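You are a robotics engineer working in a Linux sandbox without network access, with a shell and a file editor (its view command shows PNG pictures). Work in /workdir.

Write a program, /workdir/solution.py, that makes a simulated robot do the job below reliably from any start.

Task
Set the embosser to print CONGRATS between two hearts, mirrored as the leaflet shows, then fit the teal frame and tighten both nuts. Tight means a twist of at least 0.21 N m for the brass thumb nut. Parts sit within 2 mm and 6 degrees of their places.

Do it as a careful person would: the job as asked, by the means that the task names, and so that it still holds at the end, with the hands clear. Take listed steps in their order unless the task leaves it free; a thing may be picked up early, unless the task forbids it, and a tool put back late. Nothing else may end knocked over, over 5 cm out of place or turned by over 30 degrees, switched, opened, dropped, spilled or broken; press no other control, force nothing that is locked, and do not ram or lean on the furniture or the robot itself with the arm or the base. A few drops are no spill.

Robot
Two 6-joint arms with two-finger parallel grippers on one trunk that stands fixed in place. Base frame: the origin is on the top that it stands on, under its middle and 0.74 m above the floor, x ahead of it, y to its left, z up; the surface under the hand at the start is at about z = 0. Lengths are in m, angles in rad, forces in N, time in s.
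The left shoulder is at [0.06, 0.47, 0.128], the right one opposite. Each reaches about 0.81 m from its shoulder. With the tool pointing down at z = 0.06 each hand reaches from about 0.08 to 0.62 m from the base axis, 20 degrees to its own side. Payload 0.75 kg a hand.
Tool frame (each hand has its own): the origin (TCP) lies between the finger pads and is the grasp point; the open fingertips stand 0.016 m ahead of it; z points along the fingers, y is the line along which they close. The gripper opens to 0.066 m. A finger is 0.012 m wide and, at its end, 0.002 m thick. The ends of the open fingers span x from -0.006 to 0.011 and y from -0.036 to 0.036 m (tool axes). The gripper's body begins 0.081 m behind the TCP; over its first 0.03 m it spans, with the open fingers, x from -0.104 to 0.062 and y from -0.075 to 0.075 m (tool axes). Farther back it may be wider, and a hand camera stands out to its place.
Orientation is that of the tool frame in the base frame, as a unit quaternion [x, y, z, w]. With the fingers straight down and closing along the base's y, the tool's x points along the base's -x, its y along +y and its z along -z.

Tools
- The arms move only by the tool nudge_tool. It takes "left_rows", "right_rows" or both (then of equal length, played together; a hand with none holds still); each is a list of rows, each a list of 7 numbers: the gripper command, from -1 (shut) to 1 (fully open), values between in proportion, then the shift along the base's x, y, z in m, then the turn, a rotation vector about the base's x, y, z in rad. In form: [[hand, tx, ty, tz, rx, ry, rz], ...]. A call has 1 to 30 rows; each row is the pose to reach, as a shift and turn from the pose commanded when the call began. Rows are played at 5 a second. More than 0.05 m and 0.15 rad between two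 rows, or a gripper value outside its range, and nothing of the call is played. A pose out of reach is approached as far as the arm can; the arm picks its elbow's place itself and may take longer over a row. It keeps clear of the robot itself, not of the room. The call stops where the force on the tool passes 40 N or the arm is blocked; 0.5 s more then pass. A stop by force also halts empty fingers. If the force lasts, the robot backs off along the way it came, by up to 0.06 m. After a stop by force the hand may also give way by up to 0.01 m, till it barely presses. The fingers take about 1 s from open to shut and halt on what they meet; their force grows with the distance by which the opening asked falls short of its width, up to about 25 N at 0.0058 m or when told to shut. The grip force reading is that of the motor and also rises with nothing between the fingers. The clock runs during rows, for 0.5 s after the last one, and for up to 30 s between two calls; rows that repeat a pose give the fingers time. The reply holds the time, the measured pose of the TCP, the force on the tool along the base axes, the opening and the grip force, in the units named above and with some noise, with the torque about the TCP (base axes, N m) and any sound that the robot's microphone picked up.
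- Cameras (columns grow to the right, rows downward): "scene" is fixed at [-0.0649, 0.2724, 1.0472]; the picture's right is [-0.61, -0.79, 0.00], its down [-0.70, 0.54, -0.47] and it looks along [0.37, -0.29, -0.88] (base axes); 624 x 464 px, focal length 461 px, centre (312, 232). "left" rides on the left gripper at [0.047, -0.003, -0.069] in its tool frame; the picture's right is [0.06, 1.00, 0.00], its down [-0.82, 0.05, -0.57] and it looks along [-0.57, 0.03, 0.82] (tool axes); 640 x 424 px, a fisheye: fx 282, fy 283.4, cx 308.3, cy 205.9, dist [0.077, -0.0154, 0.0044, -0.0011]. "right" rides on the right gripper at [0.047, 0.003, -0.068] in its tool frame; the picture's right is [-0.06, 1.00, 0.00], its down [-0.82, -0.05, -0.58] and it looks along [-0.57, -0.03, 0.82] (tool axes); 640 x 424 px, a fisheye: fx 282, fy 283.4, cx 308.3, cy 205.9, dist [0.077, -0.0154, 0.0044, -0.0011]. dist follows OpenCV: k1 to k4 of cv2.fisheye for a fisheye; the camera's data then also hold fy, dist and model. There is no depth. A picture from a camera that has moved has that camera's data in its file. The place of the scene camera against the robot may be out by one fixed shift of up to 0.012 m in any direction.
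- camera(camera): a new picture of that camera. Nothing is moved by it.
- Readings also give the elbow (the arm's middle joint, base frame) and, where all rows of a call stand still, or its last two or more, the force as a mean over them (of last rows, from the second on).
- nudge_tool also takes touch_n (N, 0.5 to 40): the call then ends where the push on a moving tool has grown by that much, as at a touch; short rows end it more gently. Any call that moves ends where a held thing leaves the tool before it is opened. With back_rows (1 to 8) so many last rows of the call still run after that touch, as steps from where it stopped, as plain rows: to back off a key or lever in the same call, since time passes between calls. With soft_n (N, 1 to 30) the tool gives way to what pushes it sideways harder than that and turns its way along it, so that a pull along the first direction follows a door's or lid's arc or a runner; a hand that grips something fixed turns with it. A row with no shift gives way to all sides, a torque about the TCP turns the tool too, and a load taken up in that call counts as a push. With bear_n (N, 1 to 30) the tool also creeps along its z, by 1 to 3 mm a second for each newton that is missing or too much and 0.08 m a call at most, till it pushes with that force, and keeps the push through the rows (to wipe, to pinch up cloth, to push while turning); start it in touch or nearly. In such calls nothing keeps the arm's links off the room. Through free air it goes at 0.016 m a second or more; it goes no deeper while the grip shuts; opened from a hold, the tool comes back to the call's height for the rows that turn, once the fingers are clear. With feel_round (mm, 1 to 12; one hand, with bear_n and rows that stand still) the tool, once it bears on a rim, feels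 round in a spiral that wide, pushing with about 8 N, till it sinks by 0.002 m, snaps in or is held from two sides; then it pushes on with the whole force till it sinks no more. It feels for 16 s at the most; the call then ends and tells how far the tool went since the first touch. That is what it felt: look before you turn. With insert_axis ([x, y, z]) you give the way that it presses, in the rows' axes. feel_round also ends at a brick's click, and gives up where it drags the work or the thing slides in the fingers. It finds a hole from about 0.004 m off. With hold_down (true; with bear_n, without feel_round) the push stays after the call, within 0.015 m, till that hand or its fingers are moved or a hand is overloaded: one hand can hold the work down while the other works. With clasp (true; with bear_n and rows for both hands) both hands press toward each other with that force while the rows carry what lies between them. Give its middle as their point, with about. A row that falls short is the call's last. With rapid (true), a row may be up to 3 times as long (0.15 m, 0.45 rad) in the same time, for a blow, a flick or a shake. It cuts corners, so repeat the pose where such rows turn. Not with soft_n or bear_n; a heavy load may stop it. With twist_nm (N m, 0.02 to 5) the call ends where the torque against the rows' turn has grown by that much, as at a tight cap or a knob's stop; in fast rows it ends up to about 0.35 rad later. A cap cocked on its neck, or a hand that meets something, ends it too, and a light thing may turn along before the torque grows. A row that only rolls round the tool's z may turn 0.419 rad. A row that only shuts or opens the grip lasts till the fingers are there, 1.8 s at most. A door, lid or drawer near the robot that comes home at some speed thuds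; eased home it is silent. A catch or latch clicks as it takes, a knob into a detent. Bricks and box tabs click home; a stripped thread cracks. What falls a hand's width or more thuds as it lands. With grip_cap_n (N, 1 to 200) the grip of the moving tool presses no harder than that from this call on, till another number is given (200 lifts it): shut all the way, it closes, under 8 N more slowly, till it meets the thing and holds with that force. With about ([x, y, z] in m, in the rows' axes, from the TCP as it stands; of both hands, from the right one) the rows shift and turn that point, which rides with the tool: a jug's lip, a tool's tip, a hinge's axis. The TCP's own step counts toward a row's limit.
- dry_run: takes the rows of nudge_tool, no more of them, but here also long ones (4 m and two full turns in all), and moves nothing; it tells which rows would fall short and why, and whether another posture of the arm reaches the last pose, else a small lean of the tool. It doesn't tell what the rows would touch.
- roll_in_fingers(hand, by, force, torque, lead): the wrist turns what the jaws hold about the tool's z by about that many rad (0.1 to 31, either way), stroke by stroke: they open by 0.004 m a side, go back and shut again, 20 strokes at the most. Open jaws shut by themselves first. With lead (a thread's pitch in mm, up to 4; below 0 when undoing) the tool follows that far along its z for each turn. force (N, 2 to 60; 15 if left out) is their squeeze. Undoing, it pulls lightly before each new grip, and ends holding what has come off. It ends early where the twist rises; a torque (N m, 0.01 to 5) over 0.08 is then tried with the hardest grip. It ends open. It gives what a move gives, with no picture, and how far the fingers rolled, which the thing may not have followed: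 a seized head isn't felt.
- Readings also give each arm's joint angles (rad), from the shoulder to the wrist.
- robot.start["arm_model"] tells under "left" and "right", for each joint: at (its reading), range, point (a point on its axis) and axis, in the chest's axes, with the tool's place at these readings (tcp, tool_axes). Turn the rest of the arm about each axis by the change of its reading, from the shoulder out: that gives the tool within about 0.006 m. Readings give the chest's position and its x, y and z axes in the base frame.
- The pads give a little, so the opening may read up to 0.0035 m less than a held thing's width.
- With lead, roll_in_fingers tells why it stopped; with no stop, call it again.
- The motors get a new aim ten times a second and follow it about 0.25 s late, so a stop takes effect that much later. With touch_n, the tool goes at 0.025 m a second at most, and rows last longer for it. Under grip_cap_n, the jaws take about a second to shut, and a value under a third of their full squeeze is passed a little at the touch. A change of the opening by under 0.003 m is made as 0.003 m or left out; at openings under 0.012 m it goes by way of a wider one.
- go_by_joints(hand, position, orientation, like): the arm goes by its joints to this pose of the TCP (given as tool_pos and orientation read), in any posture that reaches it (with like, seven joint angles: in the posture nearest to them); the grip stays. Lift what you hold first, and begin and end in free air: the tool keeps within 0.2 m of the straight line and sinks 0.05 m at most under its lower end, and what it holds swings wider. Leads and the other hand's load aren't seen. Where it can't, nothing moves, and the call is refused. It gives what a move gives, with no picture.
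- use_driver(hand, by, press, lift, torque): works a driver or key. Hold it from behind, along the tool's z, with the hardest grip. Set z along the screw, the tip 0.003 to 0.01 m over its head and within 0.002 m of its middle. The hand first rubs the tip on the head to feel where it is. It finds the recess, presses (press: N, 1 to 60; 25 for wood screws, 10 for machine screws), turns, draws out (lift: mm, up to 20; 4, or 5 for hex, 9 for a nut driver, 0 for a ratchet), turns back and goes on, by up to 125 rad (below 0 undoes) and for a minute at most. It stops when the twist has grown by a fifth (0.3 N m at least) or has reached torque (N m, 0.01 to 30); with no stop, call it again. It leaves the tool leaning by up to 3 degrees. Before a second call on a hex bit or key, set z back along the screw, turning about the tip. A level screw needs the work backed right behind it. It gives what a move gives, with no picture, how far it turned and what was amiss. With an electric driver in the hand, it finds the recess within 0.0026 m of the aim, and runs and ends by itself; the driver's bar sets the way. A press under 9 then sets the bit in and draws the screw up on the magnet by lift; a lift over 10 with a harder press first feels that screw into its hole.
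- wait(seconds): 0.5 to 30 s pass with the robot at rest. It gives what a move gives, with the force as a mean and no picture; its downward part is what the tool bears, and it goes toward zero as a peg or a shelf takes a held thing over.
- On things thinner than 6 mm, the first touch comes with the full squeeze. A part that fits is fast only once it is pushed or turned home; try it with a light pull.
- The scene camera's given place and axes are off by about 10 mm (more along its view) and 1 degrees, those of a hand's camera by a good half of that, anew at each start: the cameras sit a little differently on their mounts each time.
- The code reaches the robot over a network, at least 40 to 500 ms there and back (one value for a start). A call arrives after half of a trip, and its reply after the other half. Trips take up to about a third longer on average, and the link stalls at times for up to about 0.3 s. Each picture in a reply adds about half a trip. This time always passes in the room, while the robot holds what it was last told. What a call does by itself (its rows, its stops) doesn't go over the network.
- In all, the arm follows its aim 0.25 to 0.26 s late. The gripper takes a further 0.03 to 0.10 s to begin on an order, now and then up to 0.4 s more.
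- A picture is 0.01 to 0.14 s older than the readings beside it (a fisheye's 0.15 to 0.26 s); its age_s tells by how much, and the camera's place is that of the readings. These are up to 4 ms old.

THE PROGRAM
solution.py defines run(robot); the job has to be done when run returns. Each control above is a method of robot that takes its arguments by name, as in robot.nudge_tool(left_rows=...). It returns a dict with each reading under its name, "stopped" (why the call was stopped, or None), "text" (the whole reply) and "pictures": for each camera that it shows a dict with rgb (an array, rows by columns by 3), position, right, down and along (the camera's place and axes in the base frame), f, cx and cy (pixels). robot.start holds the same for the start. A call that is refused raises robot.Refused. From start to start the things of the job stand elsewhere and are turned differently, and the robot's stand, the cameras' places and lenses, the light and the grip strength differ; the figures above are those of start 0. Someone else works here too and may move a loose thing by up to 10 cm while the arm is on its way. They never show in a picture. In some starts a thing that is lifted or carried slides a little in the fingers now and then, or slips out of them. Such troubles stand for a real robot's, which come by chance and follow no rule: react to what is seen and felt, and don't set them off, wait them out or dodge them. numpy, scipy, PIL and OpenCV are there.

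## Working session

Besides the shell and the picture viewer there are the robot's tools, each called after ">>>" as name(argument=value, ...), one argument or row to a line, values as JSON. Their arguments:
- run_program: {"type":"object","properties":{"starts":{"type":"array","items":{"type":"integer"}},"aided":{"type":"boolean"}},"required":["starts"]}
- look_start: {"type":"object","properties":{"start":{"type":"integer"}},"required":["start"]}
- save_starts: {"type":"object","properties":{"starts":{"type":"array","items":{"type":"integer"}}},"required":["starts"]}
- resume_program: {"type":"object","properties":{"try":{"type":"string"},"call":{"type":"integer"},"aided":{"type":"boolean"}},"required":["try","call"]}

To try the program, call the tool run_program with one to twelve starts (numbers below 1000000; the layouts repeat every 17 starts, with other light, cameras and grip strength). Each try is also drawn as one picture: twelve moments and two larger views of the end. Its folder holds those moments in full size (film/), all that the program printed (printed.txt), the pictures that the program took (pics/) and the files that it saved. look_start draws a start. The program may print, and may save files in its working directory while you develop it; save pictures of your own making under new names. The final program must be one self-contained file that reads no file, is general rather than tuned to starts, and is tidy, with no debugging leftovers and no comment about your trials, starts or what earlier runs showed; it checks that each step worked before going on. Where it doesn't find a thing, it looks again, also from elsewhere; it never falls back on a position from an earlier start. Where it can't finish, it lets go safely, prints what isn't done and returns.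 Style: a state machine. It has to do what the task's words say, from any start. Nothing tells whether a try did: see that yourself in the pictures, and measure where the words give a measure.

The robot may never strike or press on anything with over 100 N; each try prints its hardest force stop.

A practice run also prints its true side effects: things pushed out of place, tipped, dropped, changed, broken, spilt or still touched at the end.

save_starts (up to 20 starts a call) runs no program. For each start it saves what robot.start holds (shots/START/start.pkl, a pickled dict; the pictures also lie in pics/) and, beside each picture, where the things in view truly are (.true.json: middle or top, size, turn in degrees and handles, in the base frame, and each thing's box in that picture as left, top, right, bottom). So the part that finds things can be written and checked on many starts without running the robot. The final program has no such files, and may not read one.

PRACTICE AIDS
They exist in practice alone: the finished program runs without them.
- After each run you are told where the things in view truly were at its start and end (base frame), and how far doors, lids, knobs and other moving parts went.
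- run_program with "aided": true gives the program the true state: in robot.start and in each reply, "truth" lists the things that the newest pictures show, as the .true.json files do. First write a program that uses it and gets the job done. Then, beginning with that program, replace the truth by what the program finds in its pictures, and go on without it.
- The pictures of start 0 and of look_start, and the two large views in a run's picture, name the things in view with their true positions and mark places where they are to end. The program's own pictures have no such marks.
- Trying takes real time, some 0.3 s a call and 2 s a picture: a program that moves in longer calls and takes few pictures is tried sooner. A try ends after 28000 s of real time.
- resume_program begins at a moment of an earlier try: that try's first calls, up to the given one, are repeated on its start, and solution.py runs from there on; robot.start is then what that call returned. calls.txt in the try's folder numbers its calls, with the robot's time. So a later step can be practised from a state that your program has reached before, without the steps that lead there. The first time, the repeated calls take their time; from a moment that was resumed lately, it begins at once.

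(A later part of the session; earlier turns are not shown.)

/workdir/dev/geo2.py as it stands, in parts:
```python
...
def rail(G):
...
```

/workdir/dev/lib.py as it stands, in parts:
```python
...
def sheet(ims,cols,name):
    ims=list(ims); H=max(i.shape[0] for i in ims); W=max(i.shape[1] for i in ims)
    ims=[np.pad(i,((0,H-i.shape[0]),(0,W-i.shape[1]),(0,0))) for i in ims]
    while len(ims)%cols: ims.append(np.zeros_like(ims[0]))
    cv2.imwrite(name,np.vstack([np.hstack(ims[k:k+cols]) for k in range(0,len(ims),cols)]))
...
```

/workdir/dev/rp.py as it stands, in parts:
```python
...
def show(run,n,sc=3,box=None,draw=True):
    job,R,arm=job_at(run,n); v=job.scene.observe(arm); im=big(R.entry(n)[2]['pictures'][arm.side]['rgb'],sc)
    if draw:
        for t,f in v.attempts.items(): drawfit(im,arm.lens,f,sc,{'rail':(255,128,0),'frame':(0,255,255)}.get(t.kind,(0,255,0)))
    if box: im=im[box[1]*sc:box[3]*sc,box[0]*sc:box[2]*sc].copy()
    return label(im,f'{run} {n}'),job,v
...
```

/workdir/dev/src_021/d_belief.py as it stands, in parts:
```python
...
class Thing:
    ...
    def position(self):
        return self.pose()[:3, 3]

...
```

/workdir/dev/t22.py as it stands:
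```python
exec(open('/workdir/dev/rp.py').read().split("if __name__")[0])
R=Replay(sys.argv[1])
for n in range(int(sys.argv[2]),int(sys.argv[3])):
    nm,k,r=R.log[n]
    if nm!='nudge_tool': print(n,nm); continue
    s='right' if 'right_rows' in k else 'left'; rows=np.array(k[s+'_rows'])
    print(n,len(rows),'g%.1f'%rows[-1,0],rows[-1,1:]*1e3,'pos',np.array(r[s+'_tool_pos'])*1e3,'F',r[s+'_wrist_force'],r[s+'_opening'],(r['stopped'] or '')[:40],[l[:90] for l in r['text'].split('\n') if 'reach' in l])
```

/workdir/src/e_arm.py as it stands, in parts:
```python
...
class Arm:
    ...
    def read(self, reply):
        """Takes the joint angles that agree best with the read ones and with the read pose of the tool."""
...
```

```bash
cd /workdir; grep -h stroke runs/023_start7/trace.txt | cut -c1-110 | head -18; python3 dev/t22.py 023_start7 356 376 | cut -c1-150
```

```text
   stroke 339 3.0 0.1 False [-0.2 -0.2 20. ] h 5.45 yaw 267.0 0.045 [0.355, -0.181] -84.0
   stroke 344 3.0 0.1 False [-0.2 -0.1 21.3] h 5.00 yaw 98.0 0.044 [0.355, -0.181] -85.0
   stroke 349 3.0 0.1 False [-0.2  0.1 19.5] h 4.63 yaw 290.0 0.044 [0.355, -0.181] -85.0
   stroke 354 3.0 0.1 False [-0.6  1.1 20.9] h 4.07 yaw 118.0 0.043 [0.356, -0.181] -84.0
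   stroke 359 3.0 0.1 False [ 0.4  0.7 20. ] h 3.58 yaw 307.0 0.043 [0.356, -0.181] -84.0
   stroke 363 3.0 0.1 False [ 1.1  0.4 19.3] h 3.68 yaw 138.0 0.042 [0.356, -0.181] -84.0
   stroke 368 3.0 0.1 False [ 0.3 -0.3 20.8] h 2.93 yaw 334.0 0.042 [0.356, -0.185] -85.0
   stroke 373 3.0 0.1 False [-0.8  0.7 21. ] h 2.99 yaw 167.0 0.041 [0.356, -0.185] -85.0
   stroke 378 3.0 0.1 False [-0.5  0.  20.1] h 3.00 yaw 6.0 0.041 [0.356, -0.192] -85.0
   stroke 383 3.0 0.1 False [-0.5 -0.9 20.3] h 1.77 yaw 191.0 0.041 [0.356, -0.197] -85.0
   stroke 388 3.0 0.1 False [-0.3  0.6 19.6] h 1.81 yaw 19.0 0.04 [0.356, -0.197] -85.0
   stroke 393 3.0 0.1 False [-0.5 -0.1 20.4] h 0.92 yaw 215.0 0.04 [0.356, -0.203] -86.0
   stroke 397 2.2 0.1 False [ 0.2  0.6 21.4] h 0.53 yaw 90.0 0.039 [0.356, -0.203] -86.0
   stroke 401 2.2 0.1 True [ 0.1  0.8 21.6] h 0.45 yaw 71.0 0.039 [0.356, -0.203] -86.0
   stroke 406 0.6 0.4 False [ 2.4 -0.1 20. ] h 0.46 yaw 57.0 0.039 [0.356, -0.203] -86.0
   stroke 411 0.6 0.4 False [ 0.8  0.2 19.9] h 0.52 yaw 56.0 0.039 [0.356, -0.203] -86.0
   stroke 432 2.2 0.1 True [ 0.2 -0.2 19.9] h 0.33 yaw 55.0 0.039 [0.362, -0.2] -83.0
   stroke 437 0.6 0.4 False [ 1.5  0.1 20.5] h 0.26 yaw 54.0 0.039 [0.362, -0.2] -83.0
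356 14 g-1.0 [    0.     -0.2    -0.5    54.9    10.4 -2999.5] pos [ 370.3 -323.3   53.6] F [0.3, -2.4, 2.7] 0.0276  []
357 2 g0.2 [0. 0. 0. 0. 0. 0.] pos [ 370.  -323.    53.4] F [-2.8, -3.1, 1.7] 0.0384  []
358 10 g0.2 [  -0.1    0.1   -0.   -53.    -9.3 2996. ] pos [ 370.7 -320.9   53. ] F [1.0, 0.3, 1.5] 0.0384  []
359 camera
360 14 g-1.0 [    0.     -0.2    -0.5    51.1     8.5 -2999.5] pos [ 370.1 -323.1   52.7] F [0.5, -2.7, 4.9] 0.0267  []
361 2 g0.2 [0. 0. 0. 0. 0. 0.] pos [ 370.1 -323.2   52.7] F [1.2, -0.3, -0.2] 0.0378  []
362 10 g0.2 [  -0.1    0.1   -0.   -49.2   -7.5 2991.8] pos [ 370.4 -321.9   52.1] F [0.5, 0.4, 0.7] 0.0378  []
363 camera
364 3 g0.2 [  0.9  -8.5   5.1   9.4 -12.4  -7.3] pos [ 370.4 -327.2   54. ] F [6.1, 3.6, -1.5] 0.0378  []
365 14 g-1.0 [    0.     -0.2    -0.5    84.8    34.5 -2998.6] pos [ 367.8 -320.7   54.8] F [1.6, 4.4, 0.0] 0.0254  []
366 2 g0.2 [0. 0. 0. 0. 0. 0.] pos [ 367.9 -320.9   54.8] F [1.7, 0.2, 0.1] 0.0384  []
367 10 g0.2 [  -0.1    0.1   -0.   -82.7  -33.4 2989.3] pos [ 369.3 -328.5   54.9] F [1.4, 1.7, -0.2] 0.0384  []
368 camera
369 2 g0.2 [ 0.6  4.7 -3.1 -4.4  4.9  4. ] pos [ 369.7 -328.    53.8] F [-5.0, -3.5, 0.8] 0.0384  []
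370 14 g-1.0 [    0.     -0.2    -0.5    66.3    19.9 -2999.2] pos [ 369.4 -327.3   52.3] F [-6.9, -4.0, 1.6] 0.0267  []
371 2 g0.2 [0. 0. 0. 0. 0. 0.] pos [ 369.4 -327.5   52.4] F [1.4, 0.0, -0.5] 0.0378  []
372 10 g0.2 [  -0.1    0.1   -0.   -64.4  -18.8 2993.7] pos [ 369.8 -326.4   52.5] F [-4.0, -1.0, -0.6] 0.0378  []
373 camera
374 3 g0.2 [-1.1 -9.5  3.2  4.9 -7.7 -7.6] pos [ 369.9 -332.7   52.7] F [6.1, 4.3, -1.0] 0.0378  []
375 14 g-1.0 [    0.     -0.2    -0.5    85.7    32.3 -2998.6] pos [ 367.2 -325.7   53. ] F [0.8, 5.9, -0.4] 0.0245  []
```

```bash
cd /workdir; grep -h "pic 3[5-9]" runs/023_start7/trace.txt | sed 's/parts.*//' ; python3 - <<'E'
exec(open('/workdir/dev/rp.py').read().split("if __name__")[0])
ims=[]
for run,n in (('023_start7',363),('023_start7',373),('023_start3',591),('023_start3',627)):
    im,job,v=show(run,n,2,(110,0,520,300)); ims.append(im); print(run,n,job.scene.rail.position()*1e3,{t.kind:(f.count,len(f.error)) for t,f in v.attempts.items() if f})
sheet(ims,2,'dev/a.png')
E
```

```text
   pic 36 left rail:27/27! frame:13/13! 
   pic 38 left rail:15/16! frame:33/33 
   pic 354 right rail:99/130 frame:85/104 ♥:56/63 C:56/65 nut:63/69 
   pic 359 right rail:96/130 frame:86/103 ♥:52/62 C:58/67 nut:63/69 
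   pic 363 right rail:92/129 frame:89/104 ♥:23/64! C:22/66! O:31/75! nut:16/68! 
   pic 368 right rail:95/129 frame:82/100 ♥:55/66 C:61/71 nut:62/69 
   pic 373 right rail:89/127 frame:86/99 ♥:27/65! C:36/69! O:22/70! nut:16/68! 
   pic 378 right rail:92/125 frame:80/96 ♥:32/67! C:29/71! O:22/70! nut:18/68! 
   pic 383 right rail:91/127 frame:75/92 ♥:53/69 C:61/71 nut:65/70 
   pic 388 right rail:83/124 frame:79/93 ♥:30/69! C:26/72! O:23/70! nut:14/68! 
   pic 393 right rail:86/124 frame:74/90 ♥:58/69 C:59/72 nut:64/69 
   pic 397 right rail:89/124 frame:74/91 ♥:57/69 C:60/72 nut:64/69 
023_start7 363 [ 356.1 -181.2    0.2] {'rail': (92, 129), 'frame': (85, 101), '♥': (55, 64), 'C': (57, 66), 'nut': (62, 69)}
023_start7 373 [ 356.5 -191.2    0.1] {'rail': (92, 127), 'frame': (88, 100), '♥': (28, 64), 'C': (35, 67), 'O': (23, 73), 'nut': (14, 68)}
023_start3 591 [ 401.  -117.4    0.2] {'rail': (20, 20), 'frame': (30, 35), '♥': (17, 34), 'S': (12, 20), 'nut': (32, 63)}
023_start3 627 [ 392.4 -112.5    0.5] {'rail': (18, 18), 'frame': (41, 46), '♥': (23, 58), 'S': (30, 56), 'T': (26, 42), 'nut': (11, 63)}
```

View /workdir/dev/a.png

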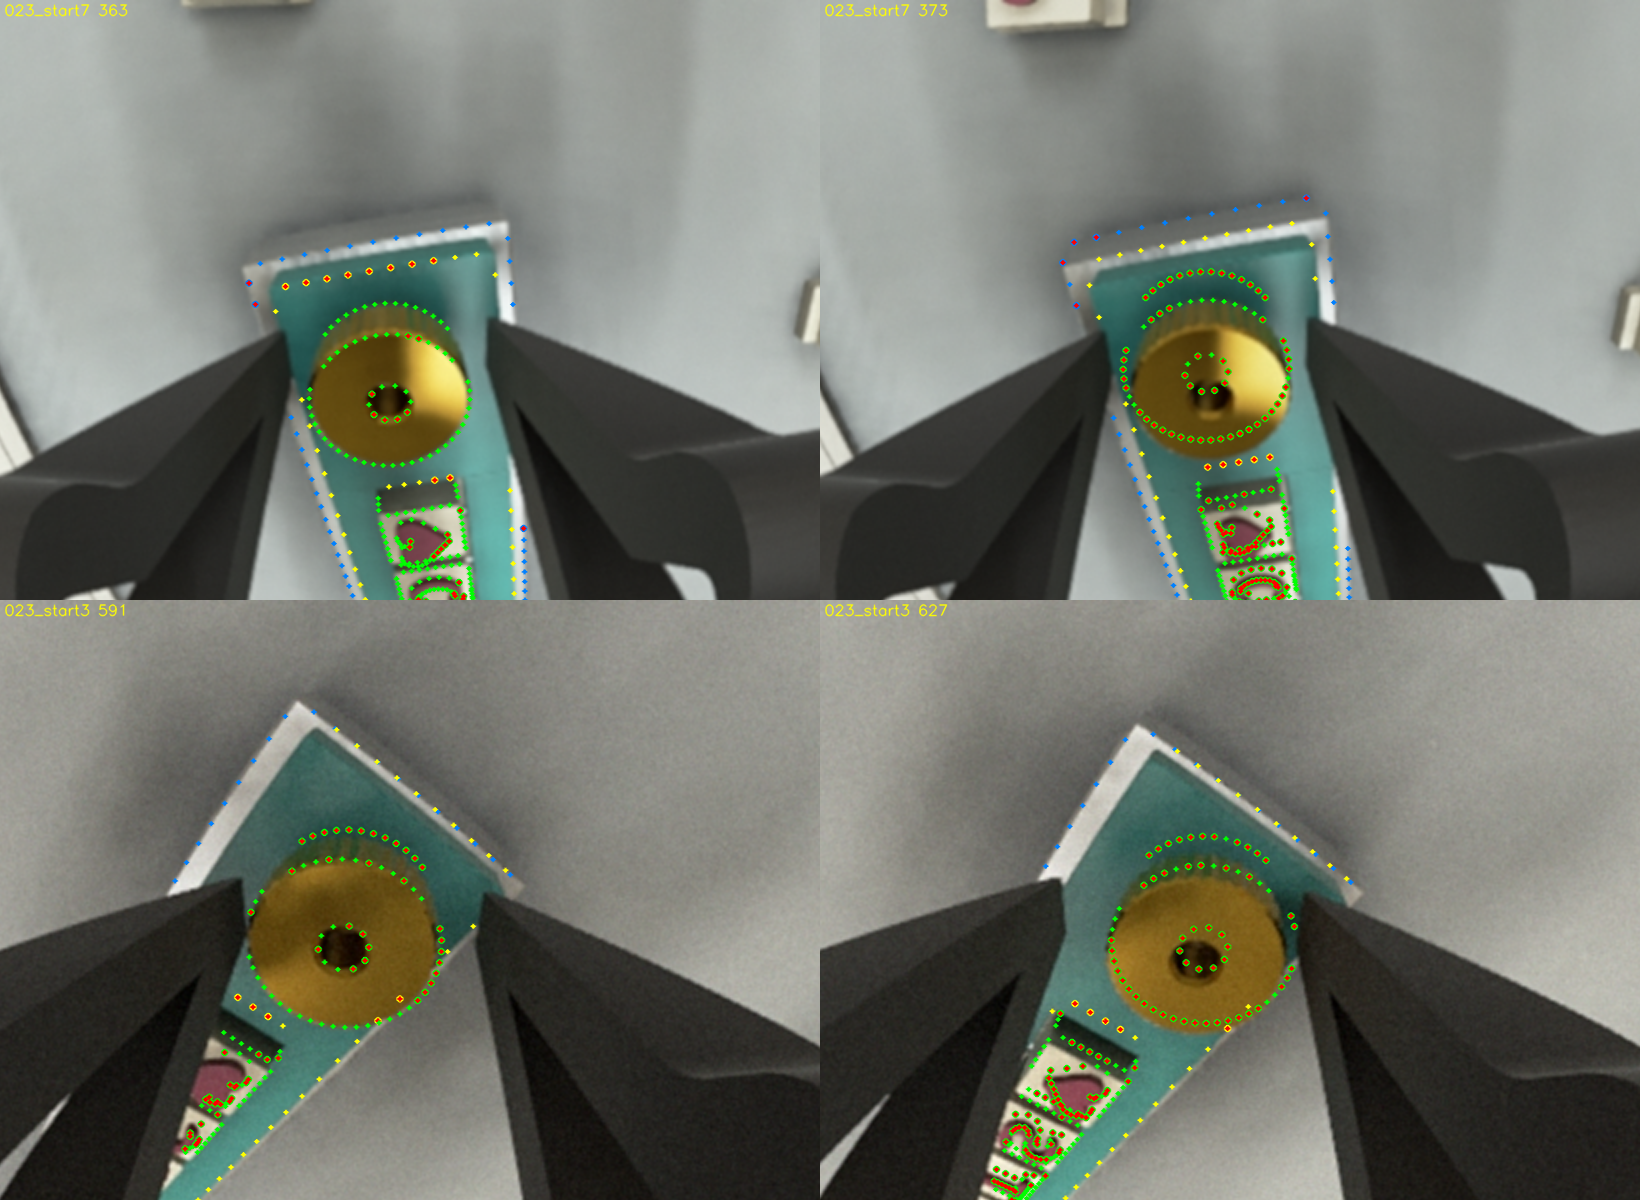

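```bash
cd /workdir; wc -l src/*.py; cat src/a_math.py src/b_edges.py
```

```text
   92 src/a_math.py
  223 src/b_edges.py
  175 src/c_parts.py
   87 src/d_belief.py
  288 src/e_arm.py
  388 src/f_scene.py
  113 src/g_plan.py
  171 src/h_steps.py
  479 src/i_job.py
    4 src/z_run.py
 2020 total
import collections
import enum
import itertools
import math

import cv2
import numpy as np
from scipy.spatial.transform import Rotation

MM = 0.001
DEG = math.pi / 180
X_AXIS, Y_AXIS, UP = np.eye(3)


# ---------------------------------------------------------------- rigid motions

def rot(vector):
    return cv2.Rodrigues(np.asarray(vector, float))[0]


def rotvec(matrix):
    return Rotation.from_matrix(matrix).as_rotvec()


def pose(R=None, p=(0, 0, 0)):
    T = np.eye(4)
    if R is not None:
        T[:3, :3] = R
    T[:3, 3] = p
    return T


def shift(x=0.0, y=0.0, z=0.0):
    return pose(None, (x, y, z))


def flat(x, y, yaw, z=0.0):
    return pose(rot(UP * yaw), (x, y, z))


def yaw_of(T):
    return math.atan2(T[1, 0] - T[0, 1], T[0, 0] + T[1, 1])


def tilt_of(T):
    return math.acos(np.clip(T[2, 2], -1, 1))


def inv(T):
    return pose(T[:3, :3].T, -T[:3, :3].T @ T[:3, 3])


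def apply(T, points):
    return np.asarray(points, float) @ T[:3, :3].T + T[:3, 3]


def step_to_pose(step):
    return pose(rot(step[3:]), step[:3])


def pose_to_step(T):
    return np.r_[T[:3, 3], rotvec(T[:3, :3])]


def gap(T, goal):
    """The shift and the turn, in the base's axes, from one pose to another."""
    return np.r_[goal[:3, 3] - T[:3, 3], rotvec(goal[:3, :3] @ T[:3, :3].T)]


def adjoint(T):
    """Carries a small step (shift, turn) from T's own axes into the axes that T is given in."""
    R, p = T[:3, :3], T[:3, 3]
    return np.block([[R, np.cross(p, R.T).T], [np.zeros((3, 3)), R]])


def spread(*sigmas):
    return np.diag(np.square(sigmas))


def wrap(angle):
    return (angle + math.pi) % (2 * math.pi) - math.pi


def unit(v):
    v = np.asarray(v, float)
    return v / (np.linalg.norm(v, axis=-1, keepdims=True) + 1e-12)


def orthonormal(columns):
    u, _, vt = np.linalg.svd(np.array(columns, float).T)
    return u @ vt


# ---------------------------------------------------------------- pictures and outline fitting

class Lens:
    """The fisheye of a hand camera."""

    def __init__(self, picture):
        self.f = np.array([picture["f"], picture.get("fy", picture["f"])], float)
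        self.c = np.array([picture["cx"], picture["cy"]], float)
        self.k = np.array(picture["dist"], float)
        self.shape = picture["rgb"].shape[:2]
        v, u = np.mgrid[:self.shape[0], :self.shape[1]]
        self.grid = self.rays(np.stack([u, v], -1)).astype(np.float32)
        self.inside = self.grid[..., 2] > math.cos(60 * DEG)

    def _bend(self, t):
        t2 = t * t
        return 1 + t2 * (self.k[0] + t2 * (self.k[1] + t2 * (self.k[2] + t2 * self.k[3])))

    def project(self, X):
        r = np.hypot(X[..., 0], X[..., 1]) + 1e-12
        t = np.minimum(np.arctan2(r, X[..., 2]), 1.6)
        return X[..., :2] * (t * self._bend(t) / r)[..., None] * self.f + self.c

    def rays(self, uv):
        xy = (np.asarray(uv, float) - self.c) / self.f
        bent = np.linalg.norm(xy, axis=-1) + 1e-12
        t = bent
        for _ in range(10):
            t = bent / self._bend(t)
        return np.concatenate([xy * (np.sin(t) / bent)[..., None], np.cos(t)[..., None]], -1)


class Photo:
    """A white-balanced picture with one channel for each colour that matters."""

    def __init__(self, rgb, lens):
        self.lens = lens
        img = cv2.GaussianBlur(rgb.astype(np.float32), (0, 0), 0.6)
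        some = img[::4, ::4][lens.inside[::4, ::4]]
        top = some.max(1)
        grey = some[(top > 0.55 * np.percentile(top, 75)) & (top < 250)]
        chroma = np.log(grey[:, [0, 2]] + 1) - np.log(grey[:, 1:2] + 1)
        cast = np.median(chroma, 0)
        for radius in (0.15, 0.08, 0.05):
            near = np.linalg.norm(chroma - cast, axis=1) < radius
            if near.any():
                cast = np.median(chroma[near], 0)
        level = np.median(grey[:, 1])
        balanced = img / (np.exp([cast[0], 0, cast[1]]) * level).astype(np.float32)
        red, green, blue = np.log(balanced + 0.08).transpose(2, 0, 1)
        yellow, glare = (red + green) / 2 - blue, self._glare(img)
        self.channels = {"light": np.log(balanced.mean(2) + 0.25), "red": red - 1.3 * green + 0.3 * blue,
                         "teal": (green + blue) / 2 - red, "yellow": yellow,
                         "yellow or glare": np.maximum(yellow, 0.9 * glare - 0.1),
                         "brass": np.maximum(balanced @ np.float32([0.6, 0.4, -1]), 1.4 * glare - 1)}
        self.clear = lens.inside.copy()

    @staticmethod
    def _glare(img):
        """Where polished brass may be too bright to show its colour: small patches that are burnt out."""
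        bright = img[..., :2].min(2)
        around = cv2.resize(cv2.medianBlur(bright[::8, ::8].astype(np.uint8), 17), bright.shape[::-1])
        return np.clip((bright - 236) / 14, 0, 1) * (around < 232)

    def sample(self, channel, uv):
        uv = np.asarray(uv, np.float32)
        return cv2.remap(self.channels[channel], uv[..., 0], uv[..., 1], cv2.INTER_LINEAR,
                         borderMode=cv2.BORDER_REPLICATE)

    def shows(self, uv):
        h, w = self.clear.shape
        u, v = np.round(uv[..., 0]).astype(int), np.round(uv[..., 1]).astype(int)
        return (u > 1) & (u < w - 2) & (v > 1) & (v < h - 2) & self.clear[v.clip(0, h - 1), u.clip(0, w - 1)]


CHANNELS = ("light", "red", "teal", "brass")
BLEED = np.array([0, 0, 0, 0.6])        # pixels by which a bright ground eats into an edge of each channel


class Outline:
    """Sample points on the edges of a part, in its own frame.

    Each has its tangent, the way along which the channel rises (zero if either way may),
    and a face that must look at the camera. Boxes (low and high corner) hide what lies behind them.
    """

    def __init__(self, boxes=()):
        self.rows = np.zeros((0, 14))
        self.boxes = [(np.eye(4), np.array(lo, float), np.array(hi, float)) for lo, hi in boxes]

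    def add(self, points, tangents, rising=(0, 0, 0), face=(0, 0, 0), channel="light", tag=0):
        rows = np.zeros((len(points), 14))
        rows[:, 0:3], rows[:, 3:6], rows[:, 6:9], rows[:, 9:12] = points, unit(tangents), rising, unit(face)
        rows[:, 12], rows[:, 13] = CHANNELS.index(channel), tag
        self.rows = np.vstack([self.rows, rows])

    def line(self, a, b, pitch, *args, trim=1.2 * MM, **kwargs):
        a, b = np.array(a, float), np.array(b, float)
        length = np.linalg.norm(b - a)
        count = max(1, round((length - 2 * trim) / pitch))
        along = (trim + (np.arange(count) + 0.5) / count * (length - 2 * trim)) / length
        self.add(a + along[:, None] * (b - a), b - a, *args, **kwargs)

    def circle(self, centre, radius, count, outward, **kwargs):
        angles = np.arange(count) * 2 * math.pi / count
        out = np.stack([np.cos(angles), np.sin(angles), 0 * angles], 1)
        self.add(np.array(centre) + radius * out, np.cross(UP, out), outward * out, **kwargs)

    def joined(self, other, T=np.eye(4)):
        both = Outline()
        rows = other.rows.copy()
        rows[:, :12] = (rows[:, :12].reshape(-1, 4, 3) @ T[:3, :3].T).reshape(-1, 12)
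        rows[:, :3] += T[:3, 3]
        both.rows = np.vstack([self.rows, rows])
        both.boxes = self.boxes + moved_boxes(other.boxes, T)
        return both


def moved_boxes(boxes, T):
    return [(T @ B, lo, hi) for B, lo, hi in boxes]


def hidden(points, eye, boxes, grow=0.0):
    """Which points lie behind one of the boxes, seen from the eye."""
    out = np.zeros(len(points), bool)
    for B, lo, hi in boxes:
        back = inv(B)
        start = apply(back, points)
        way = apply(back, eye) - start
        way[np.abs(way) < 1e-9] = 1e-9
        a, b = (lo - grow - start) / way, (hi + grow - start) / way
        enter, leave = np.minimum(a, b).max(1), np.maximum(a, b).min(1)
        out |= (enter < leave) & (leave > 0) & (enter < 1)
    return out


class Fit:
    """Result of an outline fit: the pose in the camera, how firmly and which way the edges pull, and what matched."""

    def __init__(self, T, info, pull, rows, error):
        self.T, self.info, self.pull, self.rows, self.error = T, info, pull, rows, error
        self.count = int(np.sum(error < 1.0))
        self.share = self.count / max(len(error), 1)

    def share_of(self, tag, if_none=0.0):
        error = self.error[self.rows[:, 13] == tag]
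        return float(np.mean(error < 1.0)) if len(error) > 3 else if_none

    def turned(self, angle):
        """The same fit, for a part that looks alike when it is turned by this angle."""
        turn = flat(0, 0, angle)
        A = adjoint(turn)
        return Fit(self.T @ turn, A.T @ self.info @ A, A.T @ self.pull, self.rows, self.error)


def edge_candidates(photo, outline, T, reach, blockers, far):
    """For each visible outline point: the edges along its normal, and how a small step moves it there."""
    rows, eye = outline.rows, inv(T)[:3, 3]
    to_eye = eye - rows[:, :3]
    uv = photo.lens.project(apply(T, rows[:, :3]))
    keep = photo.shows(uv) & (np.sum(unit(to_eye) * rows[:, 9:12], 1) >= np.where(rows[:, 9:12].any(1), 0.06, -1))
    keep &= np.linalg.norm(to_eye, axis=1) < far
    keep[keep] = ~hidden(rows[keep, :3], eye, outline.boxes, -0.15 * MM)
    keep[keep] = ~hidden(rows[keep, :3], eye, blockers, 1.2 * MM)
    rows, uv = rows[keep], uv[keep]
    if len(rows) < 6:
        return None
    points = rows[:, :3]
    flow = np.stack([(photo.lens.project(apply(T, points + 1e-5 * axis)) - uv) / 1e-5 for axis in np.eye(3)], -1)
    tangent = unit(np.einsum("nij,nj->ni", flow, rows[:, 3:6]))
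    normal = tangent[:, ::-1] * [-1, 1]
    across = np.einsum("ni,nij->nj", normal, flow)
    sign = np.sign(np.sum(across * rows[:, 6:9], 1))
    s = np.arange(-reach - 1.5, reach + 1.6, 0.5)
    slope = np.zeros((len(rows), len(s) - 4))
    for index in np.unique(rows[:, 12]):
        mine = rows[:, 12] == index
        line = uv[mine, None] + normal[mine, None] * s[:, None]
        profile = sum(photo.sample(CHANNELS[int(index)], line + side * tangent[mine, None]) for side in (-1.2, 0, 1.2))
        slope[mine] = (profile[:, 4:] + profile[:, 3:-1] - profile[:, 1:-3] - profile[:, :-4]) / 9
    slope = np.where(sign[:, None] == 0, np.abs(slope), slope * sign[:, None])
    before, here, after = slope[:, :-2], slope[:, 1:-1], slope[:, 2:]
    peaks = np.where((here > before) & (here >= after) & (here > 0.008), here, 0)
    place = s[3:-3] + 0.25 * (before - after) / np.minimum(before - 2 * here + after, -1e-9)
    place -= (sign * BLEED[rows[:, 12].astype(int)])[:, None]
    best = np.argsort(-peaks, 1)[:, :4]
    peaks, place = np.take_along_axis(peaks, best, 1), np.take_along_axis(place, best, 1)
    weight = peaks / (peaks + 0.02) * np.sqrt(peaks / (peaks[:, :1] + 1e-9))
    return rows, np.hstack([across, np.cross(points, across)]), np.where(peaks > 0, place, 1e3), weight


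def fit_outline(photo, outline, T, cov, blockers=(), far=0.6, starts=60):
    """Finds a part near the pose T (in the camera), which is uncertain by cov (in the part's axes)."""
    prior = np.linalg.inv(cov)
    rng = np.random.default_rng(0)
    total = np.zeros(6)
    found = edge_candidates(photo, outline, T, 1, blockers, far)
    if found is None:
        return None
    wide = float(np.clip(2.5 * np.sqrt(np.percentile(np.einsum("ni,ij,nj->n", found[1], cov, found[1]), 80)), 3, 40))
    for reach, tries, widths in ((wide, starts, np.geomspace(max(wide / 4, 1.5), 1.0, 9)),
                                 (max(3.0, wide / 4), 1, (1.5, 1.0, 1.0, 0.7)), (2.5, 1, (0.7, 0.6, 0.5, 0.5))):
        found = edge_candidates(photo, outline, T @ step_to_pose(total), round(reach), blockers, far)
        if found is None:
            return None
        rows, J, place, weight = found
        outer = (J[:, :, None] * J[:, None, :]).reshape(len(J), 36)
        steps = rng.standard_normal((tries, 6)) @ np.linalg.cholesky(cov).T
        steps[0] = 0
        for width in widths:
            miss = place - (steps @ J.T)[..., None]
            pull = weight / (1 + (miss / width) ** 2) ** 2
            trust = pull / (pull.sum(2, keepdims=True) + 0.1) / (2 * width ** 2)
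            info = (trust.sum(2) @ outer).reshape(-1, 6, 6)
            force = (trust * miss).sum(2) @ J - (steps + total) @ prior
            steps = steps + np.linalg.solve(info + prior, force[..., None])[..., 0]
        miss = place - (steps @ J.T)[..., None]
        score = (weight / (1 + miss ** 2)).max(2).sum(1)
        best = int(np.argmax(score - 0.5 * np.einsum("mi,ij,mj->m", steps + total, prior, steps + total)))
        total = pose_to_step(step_to_pose(total) @ step_to_pose(steps[best]))
    return Fit(T @ step_to_pose(total), info[best], prior @ total, rows, np.abs(miss[best]).min(1))
```

```bash
cd /workdir; cat src/c_parts.py src/d_belief.py
```

```text
# ---------------------------------------------------------------- the shapes of the parts

WORD = "♥CONGRATS♥"                     # mirrored: it runs from the robot's right to its left
RAIL_TOP, POCKET_FLOOR, POCKET_PITCH = 20 * MM, 13.6 * MM, 20.97 * MM
STUD_X, STUD_TOP = 143 * MM, 42 * MM
FRAME_HEIGHT, NUT_HEIGHT = 10 * MM, 18 * MM
NUT_REST = 6 * MM                       # how high over the frame a nut rests before it is turned
LETTER_FOOT, LETTER_TOP = 23.9 * MM, 26 * MM
PAGE_LEAN = 34 * DEG
BODY, ACROSS = 1, 2                     # tags of outline points


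def mm(*values):
    return np.array(values, float) * MM


TILE_BOXES = [(mm(-8.8, -9.5, 0), mm(8.8, 9.5, 23.1)), (mm(-8.8, -13.7, 0), mm(8.8, 13.7, 5.6))]


def pocket(index):
    return shift((4.5 - index) * POCKET_PITCH, 0, POCKET_FLOOR)


def rail_outline():
    rail = Outline([(mm(-162, -28, 0), mm(162, 28, 13))] + [(mm(x - 3, -3, 20), mm(x + 3, 3, 41)) for x in (-143, 143)])
    for s in (-1, 1):
        rail.line(mm(-161.6, s * 27.5, 20), mm(161.6, s * 27.5, 20), 5 * MM, -s * Y_AXIS)
        rail.line(mm(s * 161.6, -27.5, 20), mm(s * 161.6, 27.5, 20), 5 * MM, -s * X_AXIS, tag=ACROSS)
        for index in range(len(WORD)):
            x = pocket(index)[0, 3] / MM
            rail.line(mm(x - 9.8, s * 14.45, 20), mm(x + 9.8, s * 14.45, 20), 5 * MM, s * Y_AXIS, -s * Y_AXIS)
            rail.line(mm(x + s * 9.8, -14.45, 20), mm(x + s * 9.8, 14.45, 20), 5 * MM, s * X_AXIS,
                      0.15 * UP - s * X_AXIS, tag=ACROSS)
        rail.circle((s * STUD_X, 0, STUD_TOP), 2.15 * MM, 8, 0)
    return rail


def frame_outline(bore=3.3 * MM):
    frame = Outline([(mm(-160, -22, 1.5), mm(160, -10.6, 10)), (mm(-160, 10.6, 1.5), mm(160, 22, 10)),
                     (mm(-160, -22, 1.5), mm(-106, 22, 10)), (mm(106, -22, 1.5), mm(160, 22, 10))])
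    for s in (-1, 1):
        for a, b, out, pitch, tag in (((-160, s * 21.9), (160, s * 21.9), s * Y_AXIS, 7, BODY),
                                      ((s * 160, -21.9), (s * 160, 21.9), s * X_AXIS, 4, ACROSS),
                                      ((-106, s * 10.55), (106, s * 10.55), -s * Y_AXIS, 7, BODY),
                                      ((s * 106, -10.55), (s * 106, 10.55), -s * X_AXIS, 4, ACROSS)):
            frame.line(mm(*a, 10), mm(*b, 10), pitch * MM, -out, -out, "teal", tag)
            frame.line(mm(*a, 10), mm(*b, 10), pitch * MM, -out, out - 0.1 * UP, "light", tag)
        frame.circle((s * STUD_X, 0, FRAME_HEIGHT), bore, 10, 1)
    return frame


def nut_outline():
    nut = Outline([(mm(-9.5, -9.5, 7.5), mm(9.5, 9.5, 17.5))])
    angles = np.arange(48) * 7.5 * DEG
    out = np.stack([np.cos(angles), np.sin(angles), 0 * angles], 1)
    along = np.cross(UP, out)
    nut.add(13.85 * MM * out + 17.7 * MM * UP, along, -out, 0.15 * UP - out, "brass", BODY)
    nut.add(13.3 * MM * out + NUT_HEIGHT * UP, along, 0, out - 0.15 * UP)
    nut.add(13.9 * MM * out + 7.1 * MM * UP, along, -out, out - 0.1 * UP, "brass", BODY)
    nut.circle(17.7 * MM * UP, 3.6 * MM, 10, 0)
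    return nut


def leaflet_outline():
    page = pose(rot(X_AXIS * (math.pi / 2 - PAGE_LEAN)))
    sheet = Outline([(mm(-210, 0, -2), mm(210, 320, 0))])
    sheet.line(mm(-210, 2, 0), mm(210, 2, 0), 8 * MM, Y_AXIS)
    for s in (-1, 1):
        sheet.line(mm(s * 210, 2, 0), mm(s * 210, 200, 0), 8 * MM, -s * X_AXIS)
    return Outline().joined(sheet, page)


def finger_outline(opening):
    edges = (((-0.5, 0.1, 14), (-21, 5.8, -42.4), -X_AXIS, 2.5), ((1.5, 0, 15.7), (10, 0, 15.8), UP, 1.4),
             ((8.5, 5.5, -29.3), (10.7, 6.7, -40.8), -X_AXIS, 2), ((11.7, 6.8, -43.5), (18.2, 7.4, -50.3), -X_AXIS, 1.6),
             ((19.1, 7.7, -55.6), (12.1, 7.2, -55.9), UP, 1.4), ((9.5, 1.8, 16.6), (18.6, 21.8, -28.9), X_AXIS, 2.1))
    fingers = Outline()
    for s in (-1, 1):
        for a, b, rising, pitch in edges:
            a, b = [(mm(*end) + opening / 2 * Y_AXIS) * (1, s, 1) for end in (a, b)]
            fingers.line(a, b, pitch * MM, rising, trim=0)
    return fingers


def finger_hulls(opening):
    """Corner points of convex pieces that cover the fingers, in the tool frame."""
    pieces = (((-0.5, 0, 16), (10, 2, 16), (19, 22, -29), (-21, 6, -42)),
              ((19, 22, -29), (28, 35, -50), (28, 8, -50), (21, 6, -37), (-21, 6, -42), (-23, 7, -58), (25, 9, -65)))
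    return [(mm(*piece) + opening / 2 * Y_AXIS) * (1, s, 1) for piece in pieces for s in (-1, 1)]


def arc(x, y, a, b, first, last):
    angles = np.linspace(first, last, 40) * DEG
    return list(zip(x + a * np.cos(angles), y + b * np.sin(angles)))


def bowl(width, bottom):
    return [(-4, -6), (-4, 6)] + arc(0.8, (6 + bottom) / 2, width, (6 - bottom) / 2, 90, -90) + [(-4, bottom)]


HEART = arc(3.55, 2.77, 3.55, 3.55, -46, 172) + arc(-3.55, 2.77, 3.55, 3.55, 8, 226) + [(0, -5.7)]
STROKES = {                             # middle lines in mm, as the letters print
    "♥": [],
    "A": [[(-5, -6), (0, 5.9), (5, -6)], [(-3.5, -2.6), (3.5, -2.6)]],
    "C": [arc(0.4, 0, 5.2, 6, 45, 315)],
    "E": [[(4, 6), (-4, 6), (-4, -6), (4, -6)], [(-4, 0), (3, 0)]],
    "G": [arc(0, 0, 4.9, 5.9, 52, 348) + [(0.8, -1.25)]],
    "N": [[(-4.5, -6), (-4.5, 6), (4.5, -6), (4.5, 6)]],
    "O": [arc(0, 0, 5, 6, 0, 360)],
    "P": [bowl(3.4, -0.8)],
    "R": [bowl(3.2, -0.4), [(0, -0.4), (4.5, -6)]],
    "S": [arc(0, 3, 4.2, 3, 30, 270) + arc(0, -3, 4.2, 3, 90, -150)],
    "T": [[(-4.9, 6), (4.9, 6)], [(0, 6), (0, -5.9)]],
}
SAME_UPSIDE_DOWN = "NOS"


class Glyph:
    """The raised, mirrored letter of a tile: as a drawing, and as an outline together with the tile's body."""

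    SIZE, CELL = 240, 0.1 * MM
    PATCH = np.stack([*np.meshgrid(*[np.linspace(-9.3, 9.3, 32) * MM] * 2), np.zeros((32, 32))], -1)

    def __init__(self, letter):
        self.letter = letter
        ink = np.zeros((self.SIZE, self.SIZE), np.uint8)

        def cells(points):
            return np.round((mm(*points) * (-1, 1) / self.CELL + self.SIZE / 2) * 16).astype(np.int32)

        cv2.polylines(ink, [cells(stroke) for stroke in STROKES[letter]], False, 1, 22, shift=4)
        if letter == "♥":
            cv2.fillPoly(ink, [cells(HEART)], 1, shift=4)
        self.ink = ink.astype(np.float32)
        self.soft = cv2.GaussianBlur(self.ink, (0, 0), 8)
        self.middle = np.r_[(np.argwhere(ink).mean(0)[::-1] - self.SIZE / 2) * self.CELL, 0]
        self.outline = self._body()
        rise = np.gradient(cv2.GaussianBlur(self.ink, (0, 0), 3))
        for contour in cv2.findContours(ink, cv2.RETR_LIST, cv2.CHAIN_APPROX_NONE)[0]:
            for z, every, facing in ((LETTER_TOP, 11, (1, 1, 0.15)), (LETTER_FOOT, 26, (-1, -1, 0))):
                u, v = contour[::every, 0].T
                inward = unit(np.stack([rise[1][v, u], rise[0][v, u], 0.0 * u], 1))
                points = np.stack([u - self.SIZE / 2, v - self.SIZE / 2, 0 * u], 1) * self.CELL + z * UP
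                self.outline.add(points, np.cross(UP, inward), inward, (inward + UP) * facing, "red")

    @staticmethod
    def _body():
        body = Outline(TILE_BOXES)
        (x, y, top), (_, foot, rim) = TILE_BOXES[0][1], TILE_BOXES[1][1]
        for s in (-1, 1):
            edges = [((-x, s * y, top), (x, s * y, top)), ((s * x, -y, top), (s * x, y, top)),
                     ((-x, s * foot, rim), (x, s * foot, rim)), ((-x, s * foot, 0), (x, s * foot, 0)),
                     ((s * x, -foot, 0), (s * x, foot, 0))]
            edges += [((s * x, t * y, rim), (s * x, t * y, top)) for t in (-1, 1)]
            for a, b in edges:
                body.line(a, b, 2.2 * MM, tag=BODY)
        return body

    def drawn(self, points):
        cells = (points[..., :2] / self.CELL + self.SIZE / 2).astype(np.float32)
        return cv2.remap(self.soft, cells[..., 0], cells[..., 1], cv2.INTER_LINEAR)

    def likeness(self, photo, T):
        """Correlation between the picture and this letter on a tile with the pose T in the camera."""
        points = self.PATCH + LETTER_TOP * UP
        ray = points - inv(T)[:3, 3]
        ray /= np.maximum(-ray[..., 2:], 1e-3)
        drawing = np.max([self.drawn(points + ray * depth) for depth in mm(0, 1.1, 2.2)], 0)
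        return float(standard(drawing) @ standard(photo.sample("red", photo.lens.project(apply(T, points)))))


def standard(patch):
    return unit(patch.ravel() - patch.mean())


# ---------------------------------------------------------------- what is known of every pose

class Belief:
    """A Kalman filter over the arms' joint errors, the cameras' mounts and the poses of the things."""

    def __init__(self):
        self.cov = np.zeros((0, 0))
        self.members = []

    def enrol(self, member, cov):
        member.slot = slice(len(self.cov), len(self.cov) + len(cov))
        self.cov = np.pad(self.cov, (0, len(cov)))
        self.cov[member.slot, member.slot] = cov
        self.members.append(member)

    def fade(self, slot, keep, cov):
        """Keeps a share of what is known of some states, and adds doubt to them."""
        self.cov[slot] *= keep
        self.cov[:, slot] *= keep
        self.cov[slot, slot] += cov

    def expect(self, thing, camera):
        """The thing's pose in the camera, and how it depends on the states."""
        T = thing.pose()
        return inv(camera.pose()) @ T, adjoint(inv(T)) @ (thing.sensitivity() - camera.sensitivity())

    def absorb(self, thing, camera, fit):
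        trust = min(1.0, 50 / max(fit.count, 1))
        info, pull = trust * fit.info, trust * fit.pull
        back = adjoint(inv(fit.T))
        noise = back @ spread(*mm(0.08, 0.08, 0.08), 0.0007, 0.0007, 0.0007) @ back.T
        applied = np.zeros(len(self.cov))
        for _ in range(3):
            T, H = self.expect(thing, camera)
            cross = self.cov @ H.T
            gain = cross @ np.linalg.inv(np.eye(6) + info @ (noise + H @ cross))
            change = gain @ (pull + info @ (pose_to_step(inv(T) @ fit.T) + H @ applied))
            for member in self.members:
                member.correct((change - applied)[member.slot])
            applied = change
        self.cov -= gain @ info @ cross.T
        self.cov = (self.cov + self.cov.T) / 2


class Thing:
    """Something rigid, placed relative to its carrier: the table (None), another thing or an arm."""

    def __init__(self, belief, kind, outline, local, cov, carrier=None):
        self.belief, self.kind, self.outline = belief, kind, outline
        self.local, self.carrier = local, carrier
        self.quality = 0.0
        belief.enrol(self, cov)

    def pose(self):
        return self.local if self.carrier is None else self.carrier.pose() @ self.local

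    def position(self):
        return self.pose()[:3, 3]

    def boxes(self):
        return moved_boxes(self.outline.boxes, self.pose())

    def sensitivity(self):
        S = np.zeros((6, len(self.belief.cov))) if self.carrier is None else self.carrier.sensitivity()
        S[:, self.slot] = adjoint(self.pose())
        return S

    def correct(self, step):
        self.local = self.local @ step_to_pose(step)

    def put(self, T, cov, carrier=None):
        """Forgets where it was: it is now at about T in the base frame, and rides on the carrier."""
        self.local, self.carrier = (T if carrier is None else inv(carrier.pose()) @ T), carrier
        self.belief.fade(self.slot, 0, cov)

    def doubt(self, cov):
        self.belief.fade(self.slot, 1, cov)


def on_table(shift_sigma, turn_sigma):
    return spread(shift_sigma, shift_sigma, 0.1 * MM, 0.001, 0.001, turn_sigma)


def anyhow(shift_sigma, turn_sigma):
    return spread(*[shift_sigma] * 3, *[turn_sigma] * 3)
```

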